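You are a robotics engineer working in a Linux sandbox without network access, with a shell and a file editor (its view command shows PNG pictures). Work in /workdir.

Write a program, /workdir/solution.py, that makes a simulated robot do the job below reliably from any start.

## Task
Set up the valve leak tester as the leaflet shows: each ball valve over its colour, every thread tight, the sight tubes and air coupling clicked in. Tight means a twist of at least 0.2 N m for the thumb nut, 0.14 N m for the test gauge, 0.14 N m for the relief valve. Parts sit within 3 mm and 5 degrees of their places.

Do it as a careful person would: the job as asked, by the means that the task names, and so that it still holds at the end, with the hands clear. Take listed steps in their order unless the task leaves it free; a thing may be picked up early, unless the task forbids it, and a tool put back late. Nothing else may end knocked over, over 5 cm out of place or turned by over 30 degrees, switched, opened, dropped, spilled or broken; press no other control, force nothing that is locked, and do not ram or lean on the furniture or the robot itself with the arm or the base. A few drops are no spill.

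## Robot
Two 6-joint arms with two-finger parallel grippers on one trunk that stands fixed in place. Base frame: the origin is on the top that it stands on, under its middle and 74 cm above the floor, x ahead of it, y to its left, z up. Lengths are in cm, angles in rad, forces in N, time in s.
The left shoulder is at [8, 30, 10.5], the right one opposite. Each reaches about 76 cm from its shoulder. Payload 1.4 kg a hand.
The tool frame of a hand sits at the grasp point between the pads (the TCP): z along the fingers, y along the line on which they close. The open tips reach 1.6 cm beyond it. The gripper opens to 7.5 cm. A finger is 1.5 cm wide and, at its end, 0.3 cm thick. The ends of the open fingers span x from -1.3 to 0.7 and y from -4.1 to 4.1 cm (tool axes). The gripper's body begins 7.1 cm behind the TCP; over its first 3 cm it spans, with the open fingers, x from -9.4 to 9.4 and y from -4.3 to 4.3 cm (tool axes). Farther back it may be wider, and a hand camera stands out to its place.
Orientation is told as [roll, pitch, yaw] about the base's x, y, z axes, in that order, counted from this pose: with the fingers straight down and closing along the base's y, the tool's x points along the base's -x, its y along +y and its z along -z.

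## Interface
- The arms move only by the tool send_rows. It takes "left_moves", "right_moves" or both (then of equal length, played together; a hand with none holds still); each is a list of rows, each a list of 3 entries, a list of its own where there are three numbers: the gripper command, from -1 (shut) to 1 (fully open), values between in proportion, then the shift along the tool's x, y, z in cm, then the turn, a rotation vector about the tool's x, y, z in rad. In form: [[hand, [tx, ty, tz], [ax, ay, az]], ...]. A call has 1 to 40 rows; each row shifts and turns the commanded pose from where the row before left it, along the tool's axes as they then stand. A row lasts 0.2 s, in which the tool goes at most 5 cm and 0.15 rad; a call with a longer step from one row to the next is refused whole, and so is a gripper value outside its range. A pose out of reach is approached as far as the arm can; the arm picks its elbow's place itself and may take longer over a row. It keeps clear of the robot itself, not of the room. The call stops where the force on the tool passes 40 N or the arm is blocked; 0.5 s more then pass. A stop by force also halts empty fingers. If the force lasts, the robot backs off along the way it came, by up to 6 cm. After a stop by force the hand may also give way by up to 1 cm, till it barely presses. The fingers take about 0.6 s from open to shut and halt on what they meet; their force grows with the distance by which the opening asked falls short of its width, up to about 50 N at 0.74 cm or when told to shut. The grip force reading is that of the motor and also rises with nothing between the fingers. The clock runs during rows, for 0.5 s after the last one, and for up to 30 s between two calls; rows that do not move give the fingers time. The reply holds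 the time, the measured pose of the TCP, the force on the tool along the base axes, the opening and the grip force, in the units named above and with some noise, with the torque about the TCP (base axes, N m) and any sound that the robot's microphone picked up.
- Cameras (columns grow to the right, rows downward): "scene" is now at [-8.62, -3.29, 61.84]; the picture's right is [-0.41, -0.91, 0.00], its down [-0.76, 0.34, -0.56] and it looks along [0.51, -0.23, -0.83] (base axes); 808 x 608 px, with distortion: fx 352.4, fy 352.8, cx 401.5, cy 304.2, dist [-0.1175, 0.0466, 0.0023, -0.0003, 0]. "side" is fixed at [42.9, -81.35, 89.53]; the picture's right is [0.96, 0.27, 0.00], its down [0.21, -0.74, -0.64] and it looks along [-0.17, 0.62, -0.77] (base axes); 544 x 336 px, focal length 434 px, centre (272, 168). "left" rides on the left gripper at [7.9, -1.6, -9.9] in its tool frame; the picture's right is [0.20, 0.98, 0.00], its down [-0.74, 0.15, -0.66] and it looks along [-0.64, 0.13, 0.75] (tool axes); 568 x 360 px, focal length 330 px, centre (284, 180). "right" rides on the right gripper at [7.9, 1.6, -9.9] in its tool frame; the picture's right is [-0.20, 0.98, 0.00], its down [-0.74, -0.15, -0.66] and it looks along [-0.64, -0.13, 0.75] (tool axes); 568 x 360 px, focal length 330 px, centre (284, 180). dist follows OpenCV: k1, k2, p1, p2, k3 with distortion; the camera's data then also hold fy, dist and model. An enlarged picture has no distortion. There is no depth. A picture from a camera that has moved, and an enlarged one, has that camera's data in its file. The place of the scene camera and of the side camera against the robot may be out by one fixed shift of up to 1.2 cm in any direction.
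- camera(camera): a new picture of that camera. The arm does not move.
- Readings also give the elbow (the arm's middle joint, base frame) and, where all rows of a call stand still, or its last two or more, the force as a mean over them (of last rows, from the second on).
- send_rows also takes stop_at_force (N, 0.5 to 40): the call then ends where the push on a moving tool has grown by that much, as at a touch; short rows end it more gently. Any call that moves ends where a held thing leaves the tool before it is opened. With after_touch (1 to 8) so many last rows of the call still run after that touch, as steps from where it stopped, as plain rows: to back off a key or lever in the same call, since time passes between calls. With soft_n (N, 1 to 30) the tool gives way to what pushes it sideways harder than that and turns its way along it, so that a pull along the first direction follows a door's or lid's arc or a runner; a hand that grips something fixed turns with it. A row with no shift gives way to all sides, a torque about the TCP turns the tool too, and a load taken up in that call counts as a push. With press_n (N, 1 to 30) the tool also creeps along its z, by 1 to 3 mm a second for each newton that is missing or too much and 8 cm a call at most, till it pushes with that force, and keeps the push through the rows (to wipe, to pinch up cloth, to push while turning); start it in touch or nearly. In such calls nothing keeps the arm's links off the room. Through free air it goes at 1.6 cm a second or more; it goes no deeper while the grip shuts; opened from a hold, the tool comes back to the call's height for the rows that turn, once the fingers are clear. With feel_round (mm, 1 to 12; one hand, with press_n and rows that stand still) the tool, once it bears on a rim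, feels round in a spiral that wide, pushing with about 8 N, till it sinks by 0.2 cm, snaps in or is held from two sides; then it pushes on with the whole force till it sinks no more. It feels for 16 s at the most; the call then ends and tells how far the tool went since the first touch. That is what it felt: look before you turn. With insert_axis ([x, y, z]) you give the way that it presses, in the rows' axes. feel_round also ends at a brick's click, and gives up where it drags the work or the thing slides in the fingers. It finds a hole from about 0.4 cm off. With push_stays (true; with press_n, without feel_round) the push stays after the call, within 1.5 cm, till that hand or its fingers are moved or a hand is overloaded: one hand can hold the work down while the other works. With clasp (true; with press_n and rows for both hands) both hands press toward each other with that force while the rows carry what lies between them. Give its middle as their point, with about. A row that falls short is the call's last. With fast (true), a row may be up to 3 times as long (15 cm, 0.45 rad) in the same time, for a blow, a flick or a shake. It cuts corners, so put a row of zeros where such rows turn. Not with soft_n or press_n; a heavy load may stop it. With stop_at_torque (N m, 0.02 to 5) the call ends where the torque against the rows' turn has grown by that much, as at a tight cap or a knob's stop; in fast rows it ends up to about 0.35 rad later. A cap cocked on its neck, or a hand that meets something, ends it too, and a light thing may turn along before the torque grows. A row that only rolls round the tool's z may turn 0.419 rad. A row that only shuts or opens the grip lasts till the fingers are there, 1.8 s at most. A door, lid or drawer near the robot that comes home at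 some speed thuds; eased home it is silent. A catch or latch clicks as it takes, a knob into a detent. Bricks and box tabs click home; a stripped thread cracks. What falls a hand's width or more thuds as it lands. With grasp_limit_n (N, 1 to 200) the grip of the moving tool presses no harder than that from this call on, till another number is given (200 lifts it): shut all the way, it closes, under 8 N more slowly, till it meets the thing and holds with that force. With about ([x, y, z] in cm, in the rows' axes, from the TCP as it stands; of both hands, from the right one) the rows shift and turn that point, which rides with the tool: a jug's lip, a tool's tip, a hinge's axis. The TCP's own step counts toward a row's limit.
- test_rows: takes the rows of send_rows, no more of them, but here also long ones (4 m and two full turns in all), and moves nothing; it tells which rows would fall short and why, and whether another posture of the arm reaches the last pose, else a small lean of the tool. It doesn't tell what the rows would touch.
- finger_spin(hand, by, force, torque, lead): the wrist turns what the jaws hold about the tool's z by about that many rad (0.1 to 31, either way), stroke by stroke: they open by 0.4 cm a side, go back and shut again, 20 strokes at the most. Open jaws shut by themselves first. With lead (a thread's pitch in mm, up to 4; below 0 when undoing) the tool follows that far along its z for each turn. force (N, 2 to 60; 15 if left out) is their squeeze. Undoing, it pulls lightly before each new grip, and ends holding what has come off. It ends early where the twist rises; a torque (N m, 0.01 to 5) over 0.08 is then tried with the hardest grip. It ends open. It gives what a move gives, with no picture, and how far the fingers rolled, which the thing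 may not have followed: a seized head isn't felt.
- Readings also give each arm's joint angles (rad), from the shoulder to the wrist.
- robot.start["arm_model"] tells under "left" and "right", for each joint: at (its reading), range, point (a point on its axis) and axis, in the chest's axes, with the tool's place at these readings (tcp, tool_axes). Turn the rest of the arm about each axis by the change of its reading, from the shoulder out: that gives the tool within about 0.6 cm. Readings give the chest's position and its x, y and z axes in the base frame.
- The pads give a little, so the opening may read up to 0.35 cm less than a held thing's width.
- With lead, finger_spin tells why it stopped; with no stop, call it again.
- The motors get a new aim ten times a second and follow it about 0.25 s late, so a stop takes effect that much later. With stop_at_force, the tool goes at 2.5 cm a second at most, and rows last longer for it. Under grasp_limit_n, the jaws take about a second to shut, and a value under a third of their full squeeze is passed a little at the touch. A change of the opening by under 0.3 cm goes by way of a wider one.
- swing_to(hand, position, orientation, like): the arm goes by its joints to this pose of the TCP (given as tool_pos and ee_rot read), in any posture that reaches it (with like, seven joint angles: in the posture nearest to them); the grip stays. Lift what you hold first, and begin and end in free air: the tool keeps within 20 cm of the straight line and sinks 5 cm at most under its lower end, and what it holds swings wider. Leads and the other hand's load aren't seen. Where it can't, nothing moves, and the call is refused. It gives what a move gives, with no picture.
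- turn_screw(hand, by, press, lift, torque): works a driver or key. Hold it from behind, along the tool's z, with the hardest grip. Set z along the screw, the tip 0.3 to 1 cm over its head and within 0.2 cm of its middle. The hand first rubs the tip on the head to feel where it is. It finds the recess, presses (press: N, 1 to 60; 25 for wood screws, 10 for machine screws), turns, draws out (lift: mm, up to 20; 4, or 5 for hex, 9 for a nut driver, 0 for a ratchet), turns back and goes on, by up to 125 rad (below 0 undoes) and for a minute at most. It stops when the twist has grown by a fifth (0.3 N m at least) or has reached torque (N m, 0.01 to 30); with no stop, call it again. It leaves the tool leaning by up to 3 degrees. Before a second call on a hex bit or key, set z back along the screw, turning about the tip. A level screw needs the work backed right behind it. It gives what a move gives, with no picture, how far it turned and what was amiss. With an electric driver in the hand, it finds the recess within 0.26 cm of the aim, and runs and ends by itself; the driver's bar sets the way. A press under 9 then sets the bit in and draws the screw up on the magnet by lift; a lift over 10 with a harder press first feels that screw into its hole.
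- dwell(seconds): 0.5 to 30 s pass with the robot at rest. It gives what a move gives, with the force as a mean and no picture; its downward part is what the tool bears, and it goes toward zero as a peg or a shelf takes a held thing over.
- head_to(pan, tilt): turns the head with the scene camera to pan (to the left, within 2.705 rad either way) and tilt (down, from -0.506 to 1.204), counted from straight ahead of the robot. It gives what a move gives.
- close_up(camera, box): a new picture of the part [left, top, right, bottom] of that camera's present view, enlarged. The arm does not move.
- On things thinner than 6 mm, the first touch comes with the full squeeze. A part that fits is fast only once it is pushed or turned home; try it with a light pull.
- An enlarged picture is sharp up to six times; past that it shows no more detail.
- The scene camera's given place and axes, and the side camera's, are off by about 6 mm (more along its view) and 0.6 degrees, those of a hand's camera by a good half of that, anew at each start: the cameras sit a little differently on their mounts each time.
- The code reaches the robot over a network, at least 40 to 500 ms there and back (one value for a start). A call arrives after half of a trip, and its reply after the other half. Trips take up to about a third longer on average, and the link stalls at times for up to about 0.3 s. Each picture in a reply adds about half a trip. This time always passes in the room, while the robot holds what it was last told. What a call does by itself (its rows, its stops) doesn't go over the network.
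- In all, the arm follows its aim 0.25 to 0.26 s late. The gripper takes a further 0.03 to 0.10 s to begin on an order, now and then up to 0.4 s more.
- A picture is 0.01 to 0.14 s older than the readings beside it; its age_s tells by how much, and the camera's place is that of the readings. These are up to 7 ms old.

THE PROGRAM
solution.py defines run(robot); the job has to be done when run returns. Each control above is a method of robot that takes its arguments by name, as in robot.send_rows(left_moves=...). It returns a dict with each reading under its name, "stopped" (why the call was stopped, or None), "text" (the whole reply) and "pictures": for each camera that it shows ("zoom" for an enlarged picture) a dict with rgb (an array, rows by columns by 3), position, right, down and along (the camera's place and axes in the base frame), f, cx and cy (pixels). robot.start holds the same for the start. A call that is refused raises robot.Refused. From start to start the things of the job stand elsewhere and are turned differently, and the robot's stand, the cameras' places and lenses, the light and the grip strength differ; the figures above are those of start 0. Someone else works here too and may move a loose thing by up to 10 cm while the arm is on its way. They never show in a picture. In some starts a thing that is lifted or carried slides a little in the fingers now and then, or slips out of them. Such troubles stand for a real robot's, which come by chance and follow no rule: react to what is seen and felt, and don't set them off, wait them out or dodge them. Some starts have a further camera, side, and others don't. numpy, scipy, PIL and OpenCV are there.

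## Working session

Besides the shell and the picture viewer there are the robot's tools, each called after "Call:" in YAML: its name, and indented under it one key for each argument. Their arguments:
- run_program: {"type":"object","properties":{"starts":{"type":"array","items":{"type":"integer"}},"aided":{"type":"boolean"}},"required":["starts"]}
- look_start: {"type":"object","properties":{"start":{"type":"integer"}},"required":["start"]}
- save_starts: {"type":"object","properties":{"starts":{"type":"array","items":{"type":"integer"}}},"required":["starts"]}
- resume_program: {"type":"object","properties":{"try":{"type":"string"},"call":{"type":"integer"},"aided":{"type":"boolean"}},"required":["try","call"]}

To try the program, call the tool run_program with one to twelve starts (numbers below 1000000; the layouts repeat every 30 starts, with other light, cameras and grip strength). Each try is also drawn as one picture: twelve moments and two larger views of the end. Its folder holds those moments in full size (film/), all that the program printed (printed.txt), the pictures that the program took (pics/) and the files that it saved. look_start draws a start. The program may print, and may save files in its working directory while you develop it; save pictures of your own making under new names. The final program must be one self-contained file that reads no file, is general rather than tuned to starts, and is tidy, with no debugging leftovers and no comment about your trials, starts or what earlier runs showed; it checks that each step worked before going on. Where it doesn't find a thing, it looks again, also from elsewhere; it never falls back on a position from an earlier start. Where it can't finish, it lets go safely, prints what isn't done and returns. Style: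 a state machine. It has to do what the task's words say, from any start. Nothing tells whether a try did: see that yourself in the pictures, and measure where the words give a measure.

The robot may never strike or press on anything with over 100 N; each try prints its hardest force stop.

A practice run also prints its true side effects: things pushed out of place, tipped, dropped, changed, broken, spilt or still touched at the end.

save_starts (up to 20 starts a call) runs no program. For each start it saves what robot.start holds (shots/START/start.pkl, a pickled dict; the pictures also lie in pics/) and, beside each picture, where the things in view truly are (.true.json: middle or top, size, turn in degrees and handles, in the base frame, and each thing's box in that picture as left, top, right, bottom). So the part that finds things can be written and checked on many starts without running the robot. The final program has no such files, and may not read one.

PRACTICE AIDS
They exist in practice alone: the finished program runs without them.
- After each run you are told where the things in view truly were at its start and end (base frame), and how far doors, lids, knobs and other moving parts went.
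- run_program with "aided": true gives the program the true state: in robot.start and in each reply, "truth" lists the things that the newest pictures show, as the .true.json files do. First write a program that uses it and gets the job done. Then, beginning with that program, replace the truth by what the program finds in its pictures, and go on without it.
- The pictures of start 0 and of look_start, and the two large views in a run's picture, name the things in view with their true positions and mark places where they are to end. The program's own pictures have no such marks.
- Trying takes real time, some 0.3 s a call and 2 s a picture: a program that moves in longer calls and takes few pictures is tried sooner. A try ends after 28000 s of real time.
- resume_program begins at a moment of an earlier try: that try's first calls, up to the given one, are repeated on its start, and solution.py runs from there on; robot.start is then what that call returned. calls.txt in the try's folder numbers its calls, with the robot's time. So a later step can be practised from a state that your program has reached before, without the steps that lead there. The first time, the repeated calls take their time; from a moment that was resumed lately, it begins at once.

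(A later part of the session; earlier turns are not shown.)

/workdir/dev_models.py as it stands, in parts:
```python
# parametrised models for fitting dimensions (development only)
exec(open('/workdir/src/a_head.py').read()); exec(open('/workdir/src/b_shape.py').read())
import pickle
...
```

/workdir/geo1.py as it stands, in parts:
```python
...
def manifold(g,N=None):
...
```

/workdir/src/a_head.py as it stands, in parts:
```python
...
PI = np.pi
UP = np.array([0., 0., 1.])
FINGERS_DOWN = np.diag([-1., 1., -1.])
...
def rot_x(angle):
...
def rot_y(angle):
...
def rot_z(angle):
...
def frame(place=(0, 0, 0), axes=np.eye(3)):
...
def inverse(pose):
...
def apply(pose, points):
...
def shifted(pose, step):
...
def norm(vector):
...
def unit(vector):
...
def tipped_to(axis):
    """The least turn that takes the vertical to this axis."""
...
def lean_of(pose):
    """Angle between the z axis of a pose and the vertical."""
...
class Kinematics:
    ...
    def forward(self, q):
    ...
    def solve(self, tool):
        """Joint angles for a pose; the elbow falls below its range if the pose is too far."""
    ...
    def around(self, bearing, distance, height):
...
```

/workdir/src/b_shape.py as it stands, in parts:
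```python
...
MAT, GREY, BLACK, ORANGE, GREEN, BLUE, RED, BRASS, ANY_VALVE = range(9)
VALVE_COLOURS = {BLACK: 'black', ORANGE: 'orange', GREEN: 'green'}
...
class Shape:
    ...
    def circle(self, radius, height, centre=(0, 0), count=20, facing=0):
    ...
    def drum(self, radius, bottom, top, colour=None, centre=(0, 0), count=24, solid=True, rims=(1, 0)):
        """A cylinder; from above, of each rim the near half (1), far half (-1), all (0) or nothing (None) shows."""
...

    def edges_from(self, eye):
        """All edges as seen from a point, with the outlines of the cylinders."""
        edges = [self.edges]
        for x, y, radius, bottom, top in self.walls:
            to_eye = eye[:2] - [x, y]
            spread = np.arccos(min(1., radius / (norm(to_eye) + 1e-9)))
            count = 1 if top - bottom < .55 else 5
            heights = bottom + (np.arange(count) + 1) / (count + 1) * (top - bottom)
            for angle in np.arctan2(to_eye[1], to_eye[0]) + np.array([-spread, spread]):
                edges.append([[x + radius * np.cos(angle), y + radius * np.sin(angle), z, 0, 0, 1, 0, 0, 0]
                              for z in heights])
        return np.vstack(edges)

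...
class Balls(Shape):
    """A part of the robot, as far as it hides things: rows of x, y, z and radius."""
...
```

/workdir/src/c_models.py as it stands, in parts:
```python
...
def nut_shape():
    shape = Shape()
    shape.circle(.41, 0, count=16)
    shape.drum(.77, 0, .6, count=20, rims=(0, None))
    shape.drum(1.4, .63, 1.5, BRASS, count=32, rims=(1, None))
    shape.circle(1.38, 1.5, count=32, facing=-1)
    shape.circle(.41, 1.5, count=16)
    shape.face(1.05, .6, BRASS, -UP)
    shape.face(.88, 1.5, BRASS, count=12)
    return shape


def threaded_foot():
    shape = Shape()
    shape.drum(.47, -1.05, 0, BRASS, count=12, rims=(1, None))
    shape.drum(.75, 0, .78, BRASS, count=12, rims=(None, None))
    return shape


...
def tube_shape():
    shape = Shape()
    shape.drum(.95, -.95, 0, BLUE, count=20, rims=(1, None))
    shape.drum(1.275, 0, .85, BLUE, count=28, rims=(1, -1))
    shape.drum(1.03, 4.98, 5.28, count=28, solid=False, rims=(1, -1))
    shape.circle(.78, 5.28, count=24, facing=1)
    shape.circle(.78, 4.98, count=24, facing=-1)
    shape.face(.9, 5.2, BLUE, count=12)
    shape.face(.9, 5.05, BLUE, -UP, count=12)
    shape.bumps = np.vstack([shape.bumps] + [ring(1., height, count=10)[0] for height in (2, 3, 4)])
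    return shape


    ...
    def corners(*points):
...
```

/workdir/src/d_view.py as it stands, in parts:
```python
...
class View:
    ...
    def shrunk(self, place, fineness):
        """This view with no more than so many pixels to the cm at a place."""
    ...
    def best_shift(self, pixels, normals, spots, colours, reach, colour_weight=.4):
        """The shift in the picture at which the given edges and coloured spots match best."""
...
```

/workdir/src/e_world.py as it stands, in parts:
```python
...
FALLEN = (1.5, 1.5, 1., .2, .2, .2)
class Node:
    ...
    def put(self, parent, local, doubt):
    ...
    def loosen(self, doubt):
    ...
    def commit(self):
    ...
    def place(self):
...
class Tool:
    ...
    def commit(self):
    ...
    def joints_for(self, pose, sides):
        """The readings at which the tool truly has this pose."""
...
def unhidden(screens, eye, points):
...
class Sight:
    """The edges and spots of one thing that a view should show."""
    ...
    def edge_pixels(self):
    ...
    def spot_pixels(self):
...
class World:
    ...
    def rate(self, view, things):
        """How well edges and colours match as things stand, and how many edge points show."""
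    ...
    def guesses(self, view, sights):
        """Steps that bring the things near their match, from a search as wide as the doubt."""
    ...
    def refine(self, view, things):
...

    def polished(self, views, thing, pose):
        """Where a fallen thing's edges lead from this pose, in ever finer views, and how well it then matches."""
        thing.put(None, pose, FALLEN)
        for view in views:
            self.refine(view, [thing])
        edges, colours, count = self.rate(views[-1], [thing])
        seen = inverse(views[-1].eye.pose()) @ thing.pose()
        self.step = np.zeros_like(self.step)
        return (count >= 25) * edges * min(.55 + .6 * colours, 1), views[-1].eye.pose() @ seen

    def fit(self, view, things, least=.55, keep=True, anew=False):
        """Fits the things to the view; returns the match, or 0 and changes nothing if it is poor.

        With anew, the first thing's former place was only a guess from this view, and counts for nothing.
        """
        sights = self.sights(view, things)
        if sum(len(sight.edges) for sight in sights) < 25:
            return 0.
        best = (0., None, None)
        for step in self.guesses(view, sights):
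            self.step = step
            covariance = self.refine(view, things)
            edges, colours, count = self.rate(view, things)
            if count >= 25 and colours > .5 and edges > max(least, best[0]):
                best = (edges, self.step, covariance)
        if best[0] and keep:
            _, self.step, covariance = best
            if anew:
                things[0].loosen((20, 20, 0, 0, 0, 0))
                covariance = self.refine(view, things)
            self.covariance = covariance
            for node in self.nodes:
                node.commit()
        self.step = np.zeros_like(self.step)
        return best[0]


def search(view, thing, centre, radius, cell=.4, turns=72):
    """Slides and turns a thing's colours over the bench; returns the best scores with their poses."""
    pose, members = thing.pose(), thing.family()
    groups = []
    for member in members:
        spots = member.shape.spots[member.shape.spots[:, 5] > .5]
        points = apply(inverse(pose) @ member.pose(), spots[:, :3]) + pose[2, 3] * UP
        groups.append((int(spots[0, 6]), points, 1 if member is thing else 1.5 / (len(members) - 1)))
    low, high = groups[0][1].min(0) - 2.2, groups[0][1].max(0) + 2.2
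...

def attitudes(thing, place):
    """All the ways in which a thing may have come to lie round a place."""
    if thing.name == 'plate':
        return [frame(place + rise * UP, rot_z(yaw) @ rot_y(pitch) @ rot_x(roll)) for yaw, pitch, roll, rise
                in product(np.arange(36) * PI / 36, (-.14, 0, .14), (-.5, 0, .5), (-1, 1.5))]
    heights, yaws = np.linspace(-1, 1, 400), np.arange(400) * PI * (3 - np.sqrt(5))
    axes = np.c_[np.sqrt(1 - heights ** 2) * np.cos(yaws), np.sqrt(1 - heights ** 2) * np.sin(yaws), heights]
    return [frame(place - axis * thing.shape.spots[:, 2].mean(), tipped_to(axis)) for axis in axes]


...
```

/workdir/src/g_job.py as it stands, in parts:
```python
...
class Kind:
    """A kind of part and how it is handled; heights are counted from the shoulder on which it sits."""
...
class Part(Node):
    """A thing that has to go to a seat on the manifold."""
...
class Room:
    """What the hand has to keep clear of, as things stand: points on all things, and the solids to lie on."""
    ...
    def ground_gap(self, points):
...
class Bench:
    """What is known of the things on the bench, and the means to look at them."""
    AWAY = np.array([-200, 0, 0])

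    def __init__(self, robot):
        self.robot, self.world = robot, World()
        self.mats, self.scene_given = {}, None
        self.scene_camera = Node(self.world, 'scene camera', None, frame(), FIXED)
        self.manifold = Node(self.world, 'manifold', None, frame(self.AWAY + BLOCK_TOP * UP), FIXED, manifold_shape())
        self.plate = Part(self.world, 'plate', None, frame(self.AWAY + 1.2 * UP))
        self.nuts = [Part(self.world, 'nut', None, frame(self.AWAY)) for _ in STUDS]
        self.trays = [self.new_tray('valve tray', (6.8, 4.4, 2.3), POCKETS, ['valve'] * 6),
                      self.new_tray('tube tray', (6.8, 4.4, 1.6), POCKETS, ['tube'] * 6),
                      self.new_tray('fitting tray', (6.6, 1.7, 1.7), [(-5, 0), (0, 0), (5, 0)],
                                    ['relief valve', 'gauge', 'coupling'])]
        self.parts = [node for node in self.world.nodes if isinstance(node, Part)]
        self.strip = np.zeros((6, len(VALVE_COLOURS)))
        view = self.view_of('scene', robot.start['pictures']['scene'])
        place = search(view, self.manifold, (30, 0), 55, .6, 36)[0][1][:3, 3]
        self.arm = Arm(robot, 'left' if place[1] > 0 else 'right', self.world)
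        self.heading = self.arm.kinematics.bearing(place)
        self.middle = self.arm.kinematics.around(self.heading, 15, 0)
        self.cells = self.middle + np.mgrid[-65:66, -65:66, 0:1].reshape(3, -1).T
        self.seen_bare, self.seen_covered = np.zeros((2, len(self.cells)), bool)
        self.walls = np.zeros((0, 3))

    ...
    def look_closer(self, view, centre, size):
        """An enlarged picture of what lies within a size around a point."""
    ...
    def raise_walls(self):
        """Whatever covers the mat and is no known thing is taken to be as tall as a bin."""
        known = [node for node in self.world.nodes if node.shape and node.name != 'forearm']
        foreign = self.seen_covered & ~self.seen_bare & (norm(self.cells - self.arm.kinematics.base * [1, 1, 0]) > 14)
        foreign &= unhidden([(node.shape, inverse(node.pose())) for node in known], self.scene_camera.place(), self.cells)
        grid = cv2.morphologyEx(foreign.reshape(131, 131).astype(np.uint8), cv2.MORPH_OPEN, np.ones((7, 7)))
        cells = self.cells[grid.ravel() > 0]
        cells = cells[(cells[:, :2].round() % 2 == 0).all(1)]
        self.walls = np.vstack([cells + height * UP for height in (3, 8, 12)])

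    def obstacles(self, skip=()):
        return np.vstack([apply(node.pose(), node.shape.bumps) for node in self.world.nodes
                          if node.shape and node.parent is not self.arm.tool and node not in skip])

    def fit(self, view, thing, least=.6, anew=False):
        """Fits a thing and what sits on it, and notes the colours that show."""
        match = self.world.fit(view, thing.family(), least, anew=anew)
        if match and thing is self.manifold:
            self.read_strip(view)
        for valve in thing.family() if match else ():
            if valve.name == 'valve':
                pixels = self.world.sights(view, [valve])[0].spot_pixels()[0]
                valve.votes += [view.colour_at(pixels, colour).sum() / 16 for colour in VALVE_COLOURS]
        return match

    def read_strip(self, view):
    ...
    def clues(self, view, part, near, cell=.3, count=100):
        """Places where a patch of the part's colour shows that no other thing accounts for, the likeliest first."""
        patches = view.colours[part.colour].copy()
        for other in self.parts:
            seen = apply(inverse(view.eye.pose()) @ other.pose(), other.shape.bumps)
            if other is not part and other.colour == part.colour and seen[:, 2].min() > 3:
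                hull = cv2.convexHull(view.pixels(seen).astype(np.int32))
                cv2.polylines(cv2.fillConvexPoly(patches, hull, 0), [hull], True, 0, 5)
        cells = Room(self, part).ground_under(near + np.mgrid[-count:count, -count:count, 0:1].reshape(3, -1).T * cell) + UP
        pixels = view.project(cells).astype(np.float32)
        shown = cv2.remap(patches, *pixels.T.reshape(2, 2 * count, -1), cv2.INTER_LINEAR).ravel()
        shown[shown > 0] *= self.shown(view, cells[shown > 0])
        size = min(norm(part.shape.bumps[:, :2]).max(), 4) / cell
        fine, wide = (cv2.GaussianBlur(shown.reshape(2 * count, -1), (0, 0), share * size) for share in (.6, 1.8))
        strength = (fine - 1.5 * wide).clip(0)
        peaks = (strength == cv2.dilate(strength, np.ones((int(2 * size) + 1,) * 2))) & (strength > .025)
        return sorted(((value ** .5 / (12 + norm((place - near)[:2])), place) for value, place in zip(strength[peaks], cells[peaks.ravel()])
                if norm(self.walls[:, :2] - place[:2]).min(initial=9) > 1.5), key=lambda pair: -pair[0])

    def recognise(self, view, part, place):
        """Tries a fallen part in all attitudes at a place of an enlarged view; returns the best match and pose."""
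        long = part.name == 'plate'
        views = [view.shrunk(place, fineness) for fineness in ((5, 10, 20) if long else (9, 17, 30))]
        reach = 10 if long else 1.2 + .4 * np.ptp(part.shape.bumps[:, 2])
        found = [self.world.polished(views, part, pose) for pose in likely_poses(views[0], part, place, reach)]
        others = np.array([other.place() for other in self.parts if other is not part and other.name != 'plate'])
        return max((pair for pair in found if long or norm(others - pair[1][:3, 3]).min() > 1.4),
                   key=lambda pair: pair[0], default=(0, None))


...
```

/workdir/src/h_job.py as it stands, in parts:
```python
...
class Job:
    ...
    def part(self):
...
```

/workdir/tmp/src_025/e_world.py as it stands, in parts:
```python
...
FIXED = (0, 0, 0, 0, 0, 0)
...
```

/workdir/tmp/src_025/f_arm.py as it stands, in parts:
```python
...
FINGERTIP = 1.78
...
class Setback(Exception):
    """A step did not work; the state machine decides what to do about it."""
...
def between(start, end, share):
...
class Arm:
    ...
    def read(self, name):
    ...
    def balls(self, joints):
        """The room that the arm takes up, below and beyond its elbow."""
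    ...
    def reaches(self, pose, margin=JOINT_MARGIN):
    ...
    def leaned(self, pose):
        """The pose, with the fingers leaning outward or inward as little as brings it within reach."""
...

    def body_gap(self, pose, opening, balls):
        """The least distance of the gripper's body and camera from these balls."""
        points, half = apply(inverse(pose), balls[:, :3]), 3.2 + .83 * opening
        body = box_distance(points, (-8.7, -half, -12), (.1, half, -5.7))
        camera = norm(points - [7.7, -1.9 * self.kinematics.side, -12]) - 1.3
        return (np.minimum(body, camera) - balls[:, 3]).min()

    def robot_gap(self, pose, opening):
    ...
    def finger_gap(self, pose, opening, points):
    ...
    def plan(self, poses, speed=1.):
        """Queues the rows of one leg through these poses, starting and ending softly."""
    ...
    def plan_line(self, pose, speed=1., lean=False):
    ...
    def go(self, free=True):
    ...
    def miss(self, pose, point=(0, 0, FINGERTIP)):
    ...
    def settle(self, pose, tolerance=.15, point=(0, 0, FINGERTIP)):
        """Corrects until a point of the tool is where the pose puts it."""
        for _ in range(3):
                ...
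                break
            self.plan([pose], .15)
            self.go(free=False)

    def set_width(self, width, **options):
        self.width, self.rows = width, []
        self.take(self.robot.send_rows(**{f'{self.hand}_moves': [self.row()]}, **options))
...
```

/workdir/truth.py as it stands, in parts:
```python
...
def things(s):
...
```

View /workdir/tmp/m.png

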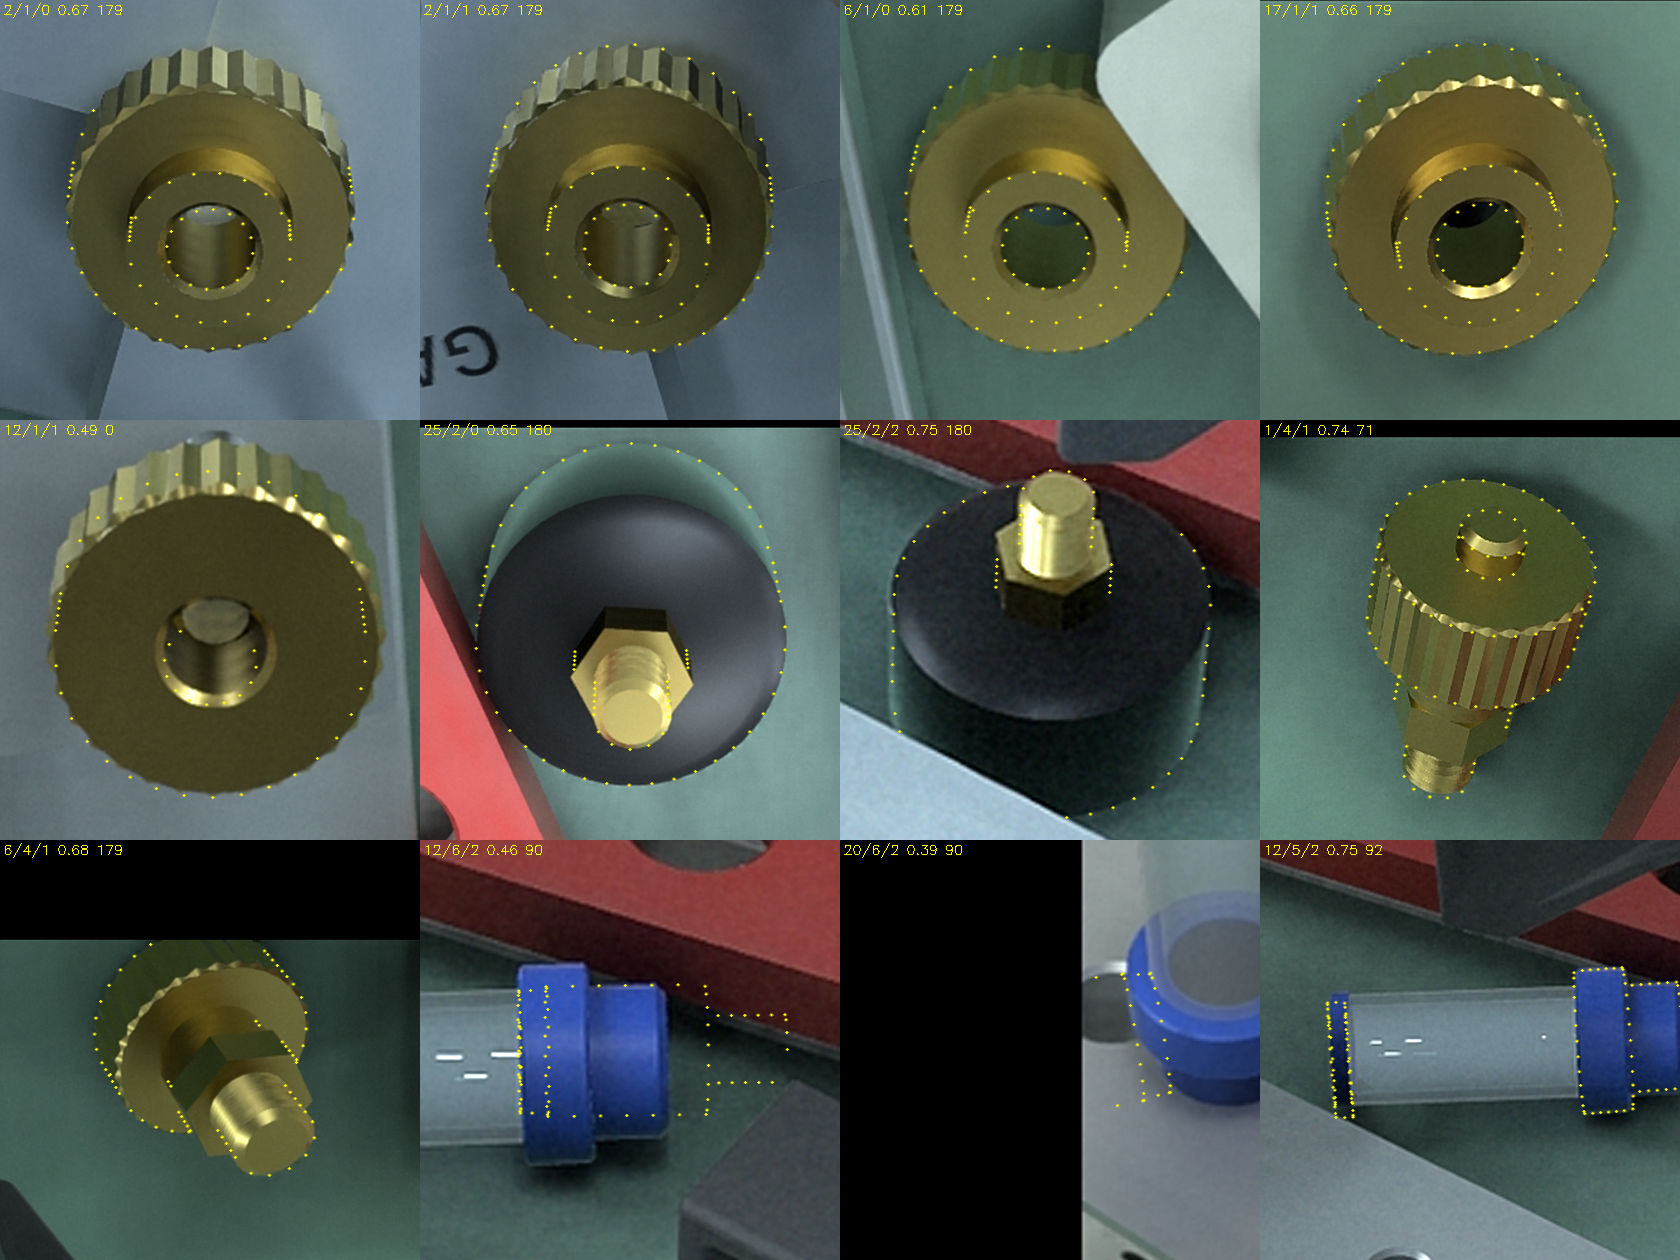

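```bash
cd /workdir && python3 - <<'E'
def sub(s,a,b):
    assert s.count(a)==1,(s.count(a),a); return s.replace(a,b)
p='src/c_models.py'; s=open(p).read()
s=sub(s,'''    shape.circle(.41, 0, count=16)
    shape.drum(.77, 0, .6, count=20, rims=(0, None))
''','''    shape.circle(.48, 0, count=20)
    shape.drum(.77, 0, .61, count=24, rims=(-1, -1))
''')
s=sub(s,"shape.drum(.47, -1.05, 0, BRASS, count=12, rims=(1, None))","shape.drum(.45, -1., 0, BRASS, count=16, rims=(1, None))")
s=sub(s,"shape.drum(.95, -.95, 0, BLUE","shape.drum(.98, -.95, 0, BLUE")
open(p,'w').write(s)

p='src/e_world.py'; s=open(p).read()
a=s.index('    def polished'); b=s.index('def search')
s=s[:a]+'''    def polished(self, views, thing, pose):
        """Where a fallen thing's edges lead from this pose, in ever finer views, and how well it then matches."""
        thing.put(None, pose, FALLEN)
        for view in views:
            self.refine(view, [thing])
        edges, colours, count = self.rate(views[-1], [thing])
        seen = inverse(views[-1].eye.pose()) @ thing.pose()
        self.step = np.zeros_like(self.step)
        return (count >= 25) * edges * min(.55 + .6 * colours, 1), views[-1].eye.pose() @ seen

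    def accept(self, covariance):
        self.covariance = covariance
        for node in self.nodes:
            node.commit()
        self.step = np.zeros_like(self.step)

    def fit(self, view, things, least=.55, keep=True, anew=False):
        """Fits the things to the view; returns the match, or 0 and changes nothing if it is poor.

        With anew, the first thing's former place was only a guess from this view, and counts for nothing.
        """
        sights = self.sights(view, things)
        if sum(len(sight.edges) for sight in sights) < 25:
            return 0.
        best = (0., None, None)
        for step in self.guesses(view, sights):
            self.step = step
            covariance = self.refine(view, things)
            edges, colours, count = self.rate(view, things)
            if count >= 25 and colours > .5 and edges > max(least, best[0]):
                best = (edges, self.step, covariance)
        if best[0] and keep:
            _, self.step, covariance = best
            if anew:
                things[0].loosen((20, 20, 0, 0, 0, 0))
                covariance = self.refine(view, things)
            self.accept(covariance)
        self.step = np.zeros_like(self.step)
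        return best[0]


'''+s[b:s.index('def attitudes')]+'''def attitudes(thing):
    """All the ways in which a thing may come to lie."""
    if thing.name == 'plate':
        return [rot_z(yaw) @ rot_y(pitch) @ rot_x(roll)
                for yaw, pitch, roll in product(np.arange(36) * PI / 36, (-.14, 0, .14), (-.5, 0, .5))]
    heights, yaws = np.linspace(-1, 1, 300), np.arange(300) * PI * (3 - np.sqrt(5))
    return [rot_z(yaw) @ rot_y(np.arccos(height)) for height, yaw in zip(heights, yaws)]


def alike(thing, pose, other):
    middle = thing.shape.middle()
    along = thing.name != 'plate' or norm(np.cross(pose[:3, 0], other[:3, 0])) < .15
    return along and norm(pose[:3, 2] - other[:3, 2]) < .3 and norm(apply(pose, middle) - apply(other, middle)) < 2.2


def likely_poses(view, thing, place, reach, count=12):
    """The attitudes, each slid to its best place, in which a thing looks most like what is seen at a place."""
    camera, found = view.eye.pose(), []
    for nearer, axes in product((-.3, 2.), attitudes(thing)):
        middle = place + nearer * unit(camera[:3, 3] - place)
        fineness = view.focal / apply(inverse(camera), middle)[2]
        thing.local = pose = frame(middle - axes @ thing.shape.middle(), axes)
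        sight = Sight(view, thing, [(thing.shape, inverse(pose))])
        if sight.share > .3:
            shift, score = view.best_shift(*sight.edge_pixels(), *sight.spot_pixels(), int(reach * fineness), .7)
            found.append((score, shifted(pose, camera[:3, :2] @ shift / fineness)))
    poses = []
    for _, pose in sorted(found, key=lambda pair: -pair[0]):
        if len(poses) < count and not any(alike(thing, pose, other) for other in poses):
            poses.append(pose)
    return poses
'''
open(p,'w').write(s)

p='src/b_shape.py'; s=open(p).read()
s=sub(s,'''    def edges_from(self, eye):''','''    def middle(self):
        return (self.bumps[:, 2].min() + self.bumps[:, 2].max()) / 2 * UP

    def radius(self):
        return norm(self.bumps[:, :2]).max()

    def edges_from(self, eye):''')
open(p,'w').write(s)

p='src/f_arm.py'; s=open(p).read()
s=sub(s,'''    def body_gap(self, pose, opening, balls):''','''    def corners(self, opening):
        """The outermost points of the fingers, and of the gripper's body and camera, in the tool's frame."""
        fingers = [(x, side * (opening / 2 + y), z) for side in (-1, 1)
                   for x, y, z in ((.56, .3, FINGERTIP), (-.46, .2, FINGERTIP), (-1.7, .4, .5), (-4.8, 1, -3))]
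        body = [(x, side * (3.2 + .83 * opening), -5.7) for side in (-1, 0, 1) for x in (-8.7, .1)]
        return np.array(fingers), np.array(body + [(8.7, -1.9 * self.kinematics.side, -11.1)])

    def body_gap(self, pose, opening, balls):''')
s=sub(s,'''            self.plan([pose], .15)
            self.go(free=False)
''','''            self.plan([pose], .15)
            self.go(free=False)
            if norm(self.miss(pose, point)) > 1.2:
                raise Setback('something is in the way')
''')
open(p,'w').write(s)
E
sed -n 1,62p src/g_job.py
```

```text
# ---------------------------------------------------------------- the bench

POCKETS = [(x, y) for x in (-4.6, 0, 4.6) for y in (-2.3, 2.3)]
SQUARES = np.array([(x + .65, -2.83, -.9) for x in HOLES])


@dataclass(eq=False)
class Kind:
    """A kind of part and how it is handled; heights are counted from the shoulder on which it sits."""
    model: object
    colour: int
    width: float            # between the fingers
    tips: float             # height of the fingertips
    top: float
    lead_in: float          # height over its seat at which it first touches
    rest: float = 0.        # height over its seat at which it comes to rest, not yet screwed or clicked in
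    squeeze: float = 30.
    spare: float = .7       # gap to each open finger
    weight: float = 0.
    pitch: float = 0.
    twist: float = 0.       # N m that count as tight
    clicks: bool = False

    @property
    def opening(self):
        return self.width + 2 * self.spare


KINDS = {'valve': Kind(valve_shape, ANY_VALVE, 1.3, .55, 1.7, 1.7),
         'plate': Kind(plate_shape, RED, 4.4, .15, 1.2, 3., squeeze=60, spare=.5, weight=2.8),
         'nut': Kind(nut_shape, BRASS, 2.75, .5, 1.5, 1.75, rest=.7, pitch=.125, twist=.2),
         'gauge': Kind(gauge_shape, BLACK, 4.2, 1.1, 2.8, 1.05, rest=.28, pitch=.09, twist=.14),
         'relief valve': Kind(relief_shape, BRASS, 2.6, 1.3, 3.05, 1.05, rest=.28, pitch=.09, twist=.14),
         'coupling': Kind(coupling_shape, BLUE, 1.7, .7, 2.45, 1.1, rest=.75, clicks=True),
         'tube': Kind(tube_shape, BLUE, 2.05, 3.2, 5.3, 1.3, rest=.3, spare=.55, clicks=True)}


class Part(Node):
    """A thing that has to go to a seat on the manifold."""

    def __init__(self, world, name, parent, local):
        self.kind = KINDS[name]
        super().__init__(world, name, parent, local, SEATED, self.kind.model())
        self.votes = np.zeros(len(VALVE_COLOURS))

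    @property
    def colour(self):
        return list(VALVE_COLOURS)[self.votes.argmax()] if self.name == 'valve' else self.kind.colour


class Room:
    """What the hand has to keep clear of, as things stand: points on all things, and the solids to lie on."""

    def __init__(self, bench, skip=None):
        things = [(node.shape, node.pose()) for node in bench.world.nodes
                  if node.shape and node.parent is not bench.arm.tool and node is not skip]
        self.points = np.vstack([apply(pose, shape.bumps) for shape, pose in things])
        self.planes = np.array([planes @ inverse(pose) for shape, pose in things for planes in shape.blocks])

    def ground_gap(self, points):
```

```bash
cd /workdir && python3 - <<'E'
def sub(s,a,b):
    assert s.count(a)==1,(s.count(a),a); return s.replace(a,b)
p='src/g_job.py'; s=open(p).read()
s=sub(s,'''    clicks: bool = False

    @property
    def opening(self):
        return self.width + 2 * self.spare

''','''    clicks: bool = False
    leans: tuple = ()       # angles from upright at which it lies still on its side
    foot: tuple = ()        # width and fingertips' height of a second hold, near its lower end

''')
a=s.index("KINDS = {"); b=s.index("class Part(Node)")
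s=s[:a]+'''KINDS = {'valve': Kind(valve_shape, ANY_VALVE, 1.3, .55, 1.7, 1.7, leans=(1.08, 2.08), foot=(1.16, -1.6)),
         'plate': Kind(plate_shape, RED, 4.4, .15, 1.2, 3., squeeze=60, spare=.5, weight=2.8),
         'nut': Kind(nut_shape, BRASS, 2.75, .5, 1.5, 1.75, rest=.7, pitch=.125, twist=.2, leans=(1.57,)),
         'gauge': Kind(gauge_shape, BLACK, 4.2, 1.1, 2.8, 1.05, rest=.28, pitch=.09, twist=.14, leans=(.84, 1.57)),
         'relief valve': Kind(relief_shape, BRASS, 2.6, 1.3, 3.05, 1.05, rest=.28, pitch=.09, twist=.14, leans=(1.24, 1.57)),
         'coupling': Kind(coupling_shape, BLUE, 1.7, .7, 2.45, 1.1, rest=.75, clicks=True, leans=(1.57,)),
         'tube': Kind(tube_shape, BLUE, 2.05, 3.2, 5.3, 1.3, rest=.3, spare=.55, clicks=True, leans=(1.62,),
                      foot=(2.55, -.2))}


'''+s[b:]
s=sub(s,'''        self.votes = np.zeros(len(VALVE_COLOURS))

    @property
    def colour(self):
        return list(VALVE_COLOURS)[self.votes.argmax()] if self.name == 'valve' else self.kind.colour
''','''        self.votes = np.zeros(len(VALVE_COLOURS))
        self.fallen, self.lost_at = False, None

    @property
    def colour(self):
        return list(VALVE_COLOURS)[self.votes.argmax()] if self.name == 'valve' else self.kind.colour

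    def middle(self):
        return apply(self.pose(), self.shape.middle())

    def lose(self):
        """From now on it may lie anywhere near here, in any attitude."""
        self.fallen, self.lost_at = True, self.place() if self.lost_at is None else self.lost_at
        self.shape.spots[self.shape.spots[:, 6] == ANY_VALVE, 6] = self.colour
        self.put(None, frame(AWAY), FIXED)
''')
s=sub(s,'''    AWAY = np.array([-200, 0, 0])
''','')
s=s.replace('self.AWAY','AWAY')
s=sub(s,'''SQUARES = np''','''AWAY = np.array([-200, 0, 0])
SQUARES = np''')
s=sub(s,'''        """Whatever covers the mat and is no known thing is taken to be as tall as a bin."""''','''        """Whatever covers the mat and is no known thing is taken to be a bin that grows taller towards its back."""''')
s=sub(s,'''        cells = cells[(cells[:, :2].round() % 2 == 0).all(1)]
        self.walls = np.vstack([cells + height * UP for height in (3, 8, 12)])

    def obstacles(self, skip=()):
        return np.vstack([apply(node.pose(), node.shape.bumps) for node in self.world.nodes
                          if node.shape and node.parent is not self.arm.tool and node not in skip])
''','''        cells = cells[(cells[:, :2].round() % 2 == 0).all(1)]
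        before = cells[:, None] - np.arange(1, 9)[:, None] * self.manifold.pose()[:3, 1] - self.cells[0]
        rows, columns, _ = np.moveaxis(before.round().astype(int).clip(0, 130), 2, 0)
        tops = 7 + 1.5 * grid[rows, columns].cumprod(1).sum(1)
        self.walls = np.vstack([cells[tops >= height] + height * UP for height in (3, 7, 10, 13, 16, 19)])

    def clearings(self, count=3):
        """Places within easy reach where the mat is bare all round."""
        kinematics, points = self.arm.kinematics, Room(self).points[::5]
        space = cv2.distanceTransform(self.seen_bare.reshape(131, 131).astype(np.uint8), cv2.DIST_L2, 5).ravel()
        near = (space > 3) & (np.abs(norm((self.cells - kinematics.base)[:, :2]) - 30) < 10) & (norm(self.cells - self.middle) < 36)
        cells, places = self.cells[near], []
        space = np.minimum(space[near] + 2, norm(cells[:, None, :2] - points[:, :2]).min(1)).clip(None, 13)
        while len(places) < count and space.max(initial=0) > 5:
            places.append(cells[(space - .03 * norm(cells - self.manifold.place())).argmax()])
            space = np.minimum(space, norm(cells - places[-1]) / 1.5)
        return places
''')
s=sub(s,'''        return sorted(((value ** .5 / (12 + norm((place - near)[:2])), place) for value, place in zip(strength[peaks], cells[peaks.ravel()])
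                if norm(self.walls[:, :2] - place[:2]).min(initial=9) > 1.5), key=lambda pair: -pair[0])
''','''        places = cells[peaks.ravel()]
        places = places[np.argsort((12 + norm((places - near)[:, :2])) / np.sqrt(strength[peaks]))]
        return [place for place in places if norm(self.walls[:, :2] - place[:2]).min(initial=9) > 1.5]
''')
s=sub(s,"size = min(norm(part.shape.bumps[:, :2]).max(), 4) / cell","size = min(part.shape.radius(), 4) / cell")
a=s.index("    def recognise")
s=s[:a]+'''    def recognise(self, view, part, place, guesses=()):
        """Tries a fallen part in all attitudes at a place; returns the enlarged view, and matches with their poses."""
        long = part.name == 'plate'
        close = self.look_closer(view, place, 48 if long else 19)
        views = [close.shrunk(place, fineness) for fineness in ((5, 10, 20) if long else (9, 17, 30))]
        reach = 10 if long else 1.2 + .4 * np.ptp(part.shape.bumps[:, 2])
        found = [self.world.polished(views, part, pose) for pose in (*guesses, *likely_poses(views[0], part, place, reach))]
        part.put(None, frame(AWAY), FIXED)
        others = np.array([other.middle() for other in self.parts if other is not part and other.name != 'plate'])
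        return views[-1], [(match - .008 * lean_of(pose), pose) for match, pose in found
                           if long or norm(others - apply(pose, part.shape.middle())).min() > 1.4]


# ---------------------------------------------------------------- ways and grips

YAWS = np.radians(np.arange(-180, 180, 10))
TILTS = (0, .15, -.15, .3, -.3, .45, -.45, .6, -.6, .75, .9)


@dataclass
class Grip:
    pose: np.ndarray        # the tool in the frame of the part
    width: float
    opening: float
    cost: float = 0.


def grip_on(part, tilt=0., offset=0., turn=0., hold=None):
    width, tips = hold or (part.kind.width, part.kind.tips)
    axes = rot_z(turn) @ rot_y(-tilt) @ FINGERS_DOWN
    pads = np.array([offset, 0, tips + .5 * abs(np.sin(tilt)) + .5 * abs(np.cos(tilt))])
    opening = width + 2 * part.kind.spare
    if part.fallen and part.name != 'plate' and part.parent is None:
        opening = max(opening, 2 * part.shape.radius() + .75)
    return Grip(frame(pads - (FINGERTIP - .5) * axes[:, 2], axes), width, opening, 6 * abs(tilt) + offset ** 2)


class Planner:
    """Chooses poses that keep the wide gripper clear of the robot and of the things."""

    def __init__(self, bench):
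        self.bench, self.arm, self.kinematics = bench, bench.arm, bench.arm.kinematics

    def wall_gap(self, pose, opening):
        walls = self.bench.walls[norm(self.bench.walls[:, :2] - pose[:2, 3]) < 20]
        return self.arm.body_gap(pose, opening, np.c_[walls, np.ones(len(walls))]) if len(walls) else 9.

    def awkwardness(self, pose, opening, room):
        """A cost for standing here: high near the robot, near other things and near the joints' ends."""
        arm = self.arm
        margin = self.kinematics.margin(arm.tool.joints_for(pose, np.zeros(6))) if pose[2, 2] < -.4 else 0
        if margin < arm.JOINT_MARGIN + .01:
            return np.inf
        fingers, body = (room.ground_gap(apply(pose, corners)).min() for corners in arm.corners(opening))
        cost = 10 * max(.2 - margin, 0) + 4 * max(2.5 - arm.robot_gap(pose, opening), 0) ** 2
        cost += 40 * max(.15 - fingers, 0) + 20 * max(1.3 - body, 0) ** 2 + 2 * max(1.5 - self.wall_gap(pose, opening), 0)
        points = room.points[norm(room.points[:, :2] - pose[:2, 3]) < 18]
        if len(points):
            cost += 20 * max(.6 - arm.finger_gap(pose, opening, points), 0)
            cost += 8 * max(1.5 - arm.body_gap(pose, opening, np.c_[points, np.zeros(len(points))]), 0) ** 2
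        return cost

    def stances(self, part, pose):
        """The poses that are the same to a part as this one, with their costs, the cheapest first."""
        if part.name == 'plate':
            return [(0, pose)]
        turned = [(yaw, tipped_to(pose[:3, 2]) @ rot_z(self.kinematics.bearing(pose[:3, 3]) + yaw)) for yaw in YAWS]
        return sorted(((.4 * abs(yaw) + 30 * axes[2, 1] ** 2, frame(pose[:3, 3], axes))
                       for yaw, axes in turned if abs(axes[2, 1]) < .45), key=lambda option: option[0])

    def best_stance(self, part, stances, grip, room):
        """The least cost of holding a part in one of these stances and of rising from there, and that stance."""
        best, rise = (np.inf, None), max(part.kind.top - part.kind.tips, part.kind.lead_in) + .6
        for cost, stance in stances:
            if cost < best[0]:
                cost += self.awkwardness(stance @ grip.pose, grip.opening, room)
            if cost < best[0]:
                cost += .5 * self.awkwardness(shifted(stance @ grip.pose, rise * UP), grip.opening, room)
            if cost < best[0]:
                best = (cost, stance)
        return best

    def grips(self, part):
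        """The ways to hold a part; a fallen one may need any in which the fingers miss its wider portions."""
        if part.name == 'plate':
            return [grip_on(part, *way) for way in product(TILTS, (0, -1, 1, -2, 2), (0, PI))]
        if not part.fallen:
            return [grip_on(part, tilt) for tilt in TILTS]
        bumps = part.shape.bumps
        grips = [grip_on(part, tilt, hold=hold) for tilt, hold in product(np.arange(-31, 32) * .1, {None, part.kind.foot or None})]
        return [grip for grip in grips if self.arm.finger_gap(
            grip.pose, grip.width, np.vstack([bumps[np.abs(bumps[:, 1]) > grip.width / 2 + .1], AWAY])) > .1]

    def rests(self, part):
        """Poses in which a part can be stood or laid on the mat, no further from upright than it is."""
        leans = [lean for lean in part.kind.leans if lean < lean_of(part.pose()) + .2]
        ways = [np.eye(3)] + [rot_z(yaw) @ rot_y(lean) for yaw in YAWS[::4] for lean in leans]
        return [frame(place - (part.shape.bumps @ axes[2]).min() * UP, axes)
                for place in self.bench.clearings() for axes in ways]

    def best_way(self, part, seat):
        """The grip, the stance for taking the part, and a pose to lay it down in first if no one grip will do."""
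        room, grips = Room(self.bench, part), self.grips(part)
        stations = [part.pose(), seat] + (self.rests(part) if part.fallen and part.kind.leans else [])
        stances = [self.stances(part, station) for station in stations]
        costs = np.array([[self.best_stance(part, some, grip, room)[0] for grip in grips] for some in stances])
        costs[1] += [grip.cost for grip in grips]
        costs[2:] += [.1 * grip.cost + 2 for grip in grips]
        moves = (costs[:, None] + costs).min(2)
        onward = np.where(np.arange(len(stations)) == 1, 0, np.inf)
        for _ in range(2):
            onward[2:] = (moves + onward).min(1)[2:]
        goal = (moves[0] + onward).argmin()
        if (moves[0] + onward)[goal] > (90 if part.fallen else 1000):
            raise Setback(f'the {part.name} is out of reach')
        grip = grips[(costs[0] + costs[goal]).argmin()]
        return grip, self.best_stance(part, stances[0], grip, room)[1], stations[goal] if goal > 1 else None

    def round_part(self, part, yaw):
        """The tool's pose for turning an upright part, at a yaw from the outward direction."""
        place = part.place() + .1 * UP
        return frame(place, rot_z(self.kinematics.bearing(place) + yaw)) @ grip_on(part).pose

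    def stroke(self, part):
        """The first and the last yaw of the longest free clockwise turn round a part."""
        yaws, room = np.linspace(1.9, -1.9, 39), Room(self.bench, part)
        costs = np.array([self.awkwardness(self.round_part(part, yaw), grip_on(part).opening, room) for yaw in yaws])
        for allowed in (2, 5, 9, 14):
            runs = np.flatnonzero(np.diff(np.r_[0, costs < allowed, 0])).reshape(-1, 2)
            first, last = max(runs, key=np.diff, default=(0, 0))
            if last - first > 10:
                return yaws[first], yaws[last - 1]
        raise Setback(f'there is no room to turn the {part.name}')

    def vantage(self, points, facing, yaw, width, heights, screens):
        """A pose, with about this yaw, from which the hand's camera sees most of these points well."""
        arm, kinematics, options = self.arm, self.kinematics, []
        bearings = kinematics.bearing(points.mean(0)) + np.linspace(-1.4, 1.4, 15)
        for bearing, distance, height, turn in product(bearings, range(12, 48, 5), heights, YAWS[8:29:2]):
            pose = kinematics.pose(kinematics.around(bearing, distance, height), turn)
            camera = pose @ arm.camera.local
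            seen, rays = apply(inverse(camera), points), camera[:3, 3] - points
            inside = (np.abs(seen[:, 0]) < .78 * seen[:, 2]) & (np.abs(seen[:, 1] + .08 * seen[:, 2]) < .4 * seen[:, 2])
            worth = inside * np.sqrt((16 * rays @ facing / norm(rays) ** 2).clip(0, 1))
            options.append((20 * (1 - worth.mean()) + 2 * abs(turn - yaw), pose, worth))
        room, best = Room(self.bench), (np.inf, None)
        for cost, pose, worth in sorted(options, key=lambda option: option[0]):
            if cost < best[0]:
                own = [(Balls(arm.balls(kinematics.solve(pose))[0]), frame())]
                own += [(finger.shape, inverse(pose @ frame([0, side * width / 2, 0]))) for side, finger in arm.fingers.items()]
                cost += 20 * (worth * ~unhidden(own + screens, apply(pose, arm.camera.local[:3, 3]), points)).mean()
            if cost < best[0]:
                best = min(best, (cost + 3 * self.awkwardness(pose, width, room), pose), key=lambda option: option[0])
        if best[0] == np.inf:
            raise Setback('there is no place to look from')
        return best[1]

    def travel(self, pose, width=None, speed=1.):
        """Up, across at a height that clears everything on the way, and down."""
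        arm, kinematics = self.arm, self.kinematics
        start, carried = arm.planned, [node for node in self.bench.parts if node.parent is arm.tool]
        ends = [(kinematics.bearing(end[:3, 3]), kinematics.distance(end[:3, 3])) for end in (start, pose)]
        track = np.array([kinematics.around(*polar, 0) for polar in np.linspace(*ends, 40)])
        points = Room(self.bench).points
        aside = norm(points[:, None, :2] - track[:, :2]).min(1)
        hull = np.vstack([*arm.corners(arm.read('opening'))] + [apply(part.local, part.shape.bumps) for part in carried])
        hull = np.vstack([hull @ between(start, pose, share)[:3, :3].T for share in (0, .5, 1)])
        for berth in (4.7, .7):
            under = np.where(aside < norm(hull[:, :2])[:, None] + berth, points[:, 2], 2).max(1)
            height = (under + 1.2 - hull[:, 2]).max() + .6 * len(carried)
            if kinematics.distance(pose[:3, 3]) > 20 or arm.reaches(shifted(pose, max(height - pose[2, 3], 0) * UP)):
                break
        if start[2, 3] < height - .3:
            arm.plan_line(shifted(start, (height - start[2, 3]) * UP), speed, lean=True)
        arm.width = arm.width if width is None else width
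        over = arm.leaned(shifted(pose, max(height - pose[2, 3], 0) * UP))
        arm.plan(self.way_across(arm.planned, over), speed)
        if over[2, 3] > pose[2, 3] + .01:
            arm.plan([arm.leaned(between(shifted(pose, (over[2, 3] - pose[2, 3]) * UP), pose, share))
                      for share in (.25, .5, .75)] + [pose], .7 * speed)
        arm.go()

    def way_across(self, start, end):
        """Poses on a curve round the arm's base, bulging out or in where the hand would near the robot or a bin."""
        arm, kinematics, plate = self.arm, self.kinematics, self.bench.plate
        first, last = kinematics.solve(start), kinematics.solve(end)
        count = int(np.abs(last - first).max() / .12) + 2
        opening = max(arm.width, arm.read('opening'))

        def gaps(pose):
            own, wall = arm.robot_gap(pose, opening), self.wall_gap(pose, opening)
            if plate.parent is arm.tool:
                rim = apply(pose @ plate.local, plate.shape.bumps[:58])
                own = min(own, norm(rim[:, :2] - kinematics.base[:2]).min() - 5.5, norm(rim[:, :2]).min() - 6)
                wall = min(wall, norm(rim[::4, None] - self.bench.walls).min(initial=9) - 1.5)
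            return np.array([own, wall])
        wanted = np.minimum(gaps(start), gaps(end)).clip(None, 2.)
        ways = []
        for bulge in (0, -3, 3, -6, 6, -9, 9, -12):
            poses = []
            for share in np.arange(1, count) / count:
                pose = kinematics.forward(first + share * (last - first))
                pose[2, 3] = start[2, 3] + share * (end[2, 3] - start[2, 3])
                outward = rot_z(kinematics.bearing(pose[:3, 3]))[:, 0]
                poses.append(shifted(pose, bulge * min(4 * share, 4 - 4 * share, 1) * outward))
            try:
                poses = [arm.leaned(pose) for pose in poses]
            except Setback:
                continue
            ways.append((max(((wanted - gaps(pose)) * [1, .6]).max() for pose in poses), poses))
            if ways[-1][0] < .3:
                break
        if not ways:
            raise Setback('there is no way across')
        return min(ways, key=lambda way: way[0])[1] + [end]
'''
open(p,'w').write(s)
E
```

```text
(no output)
```

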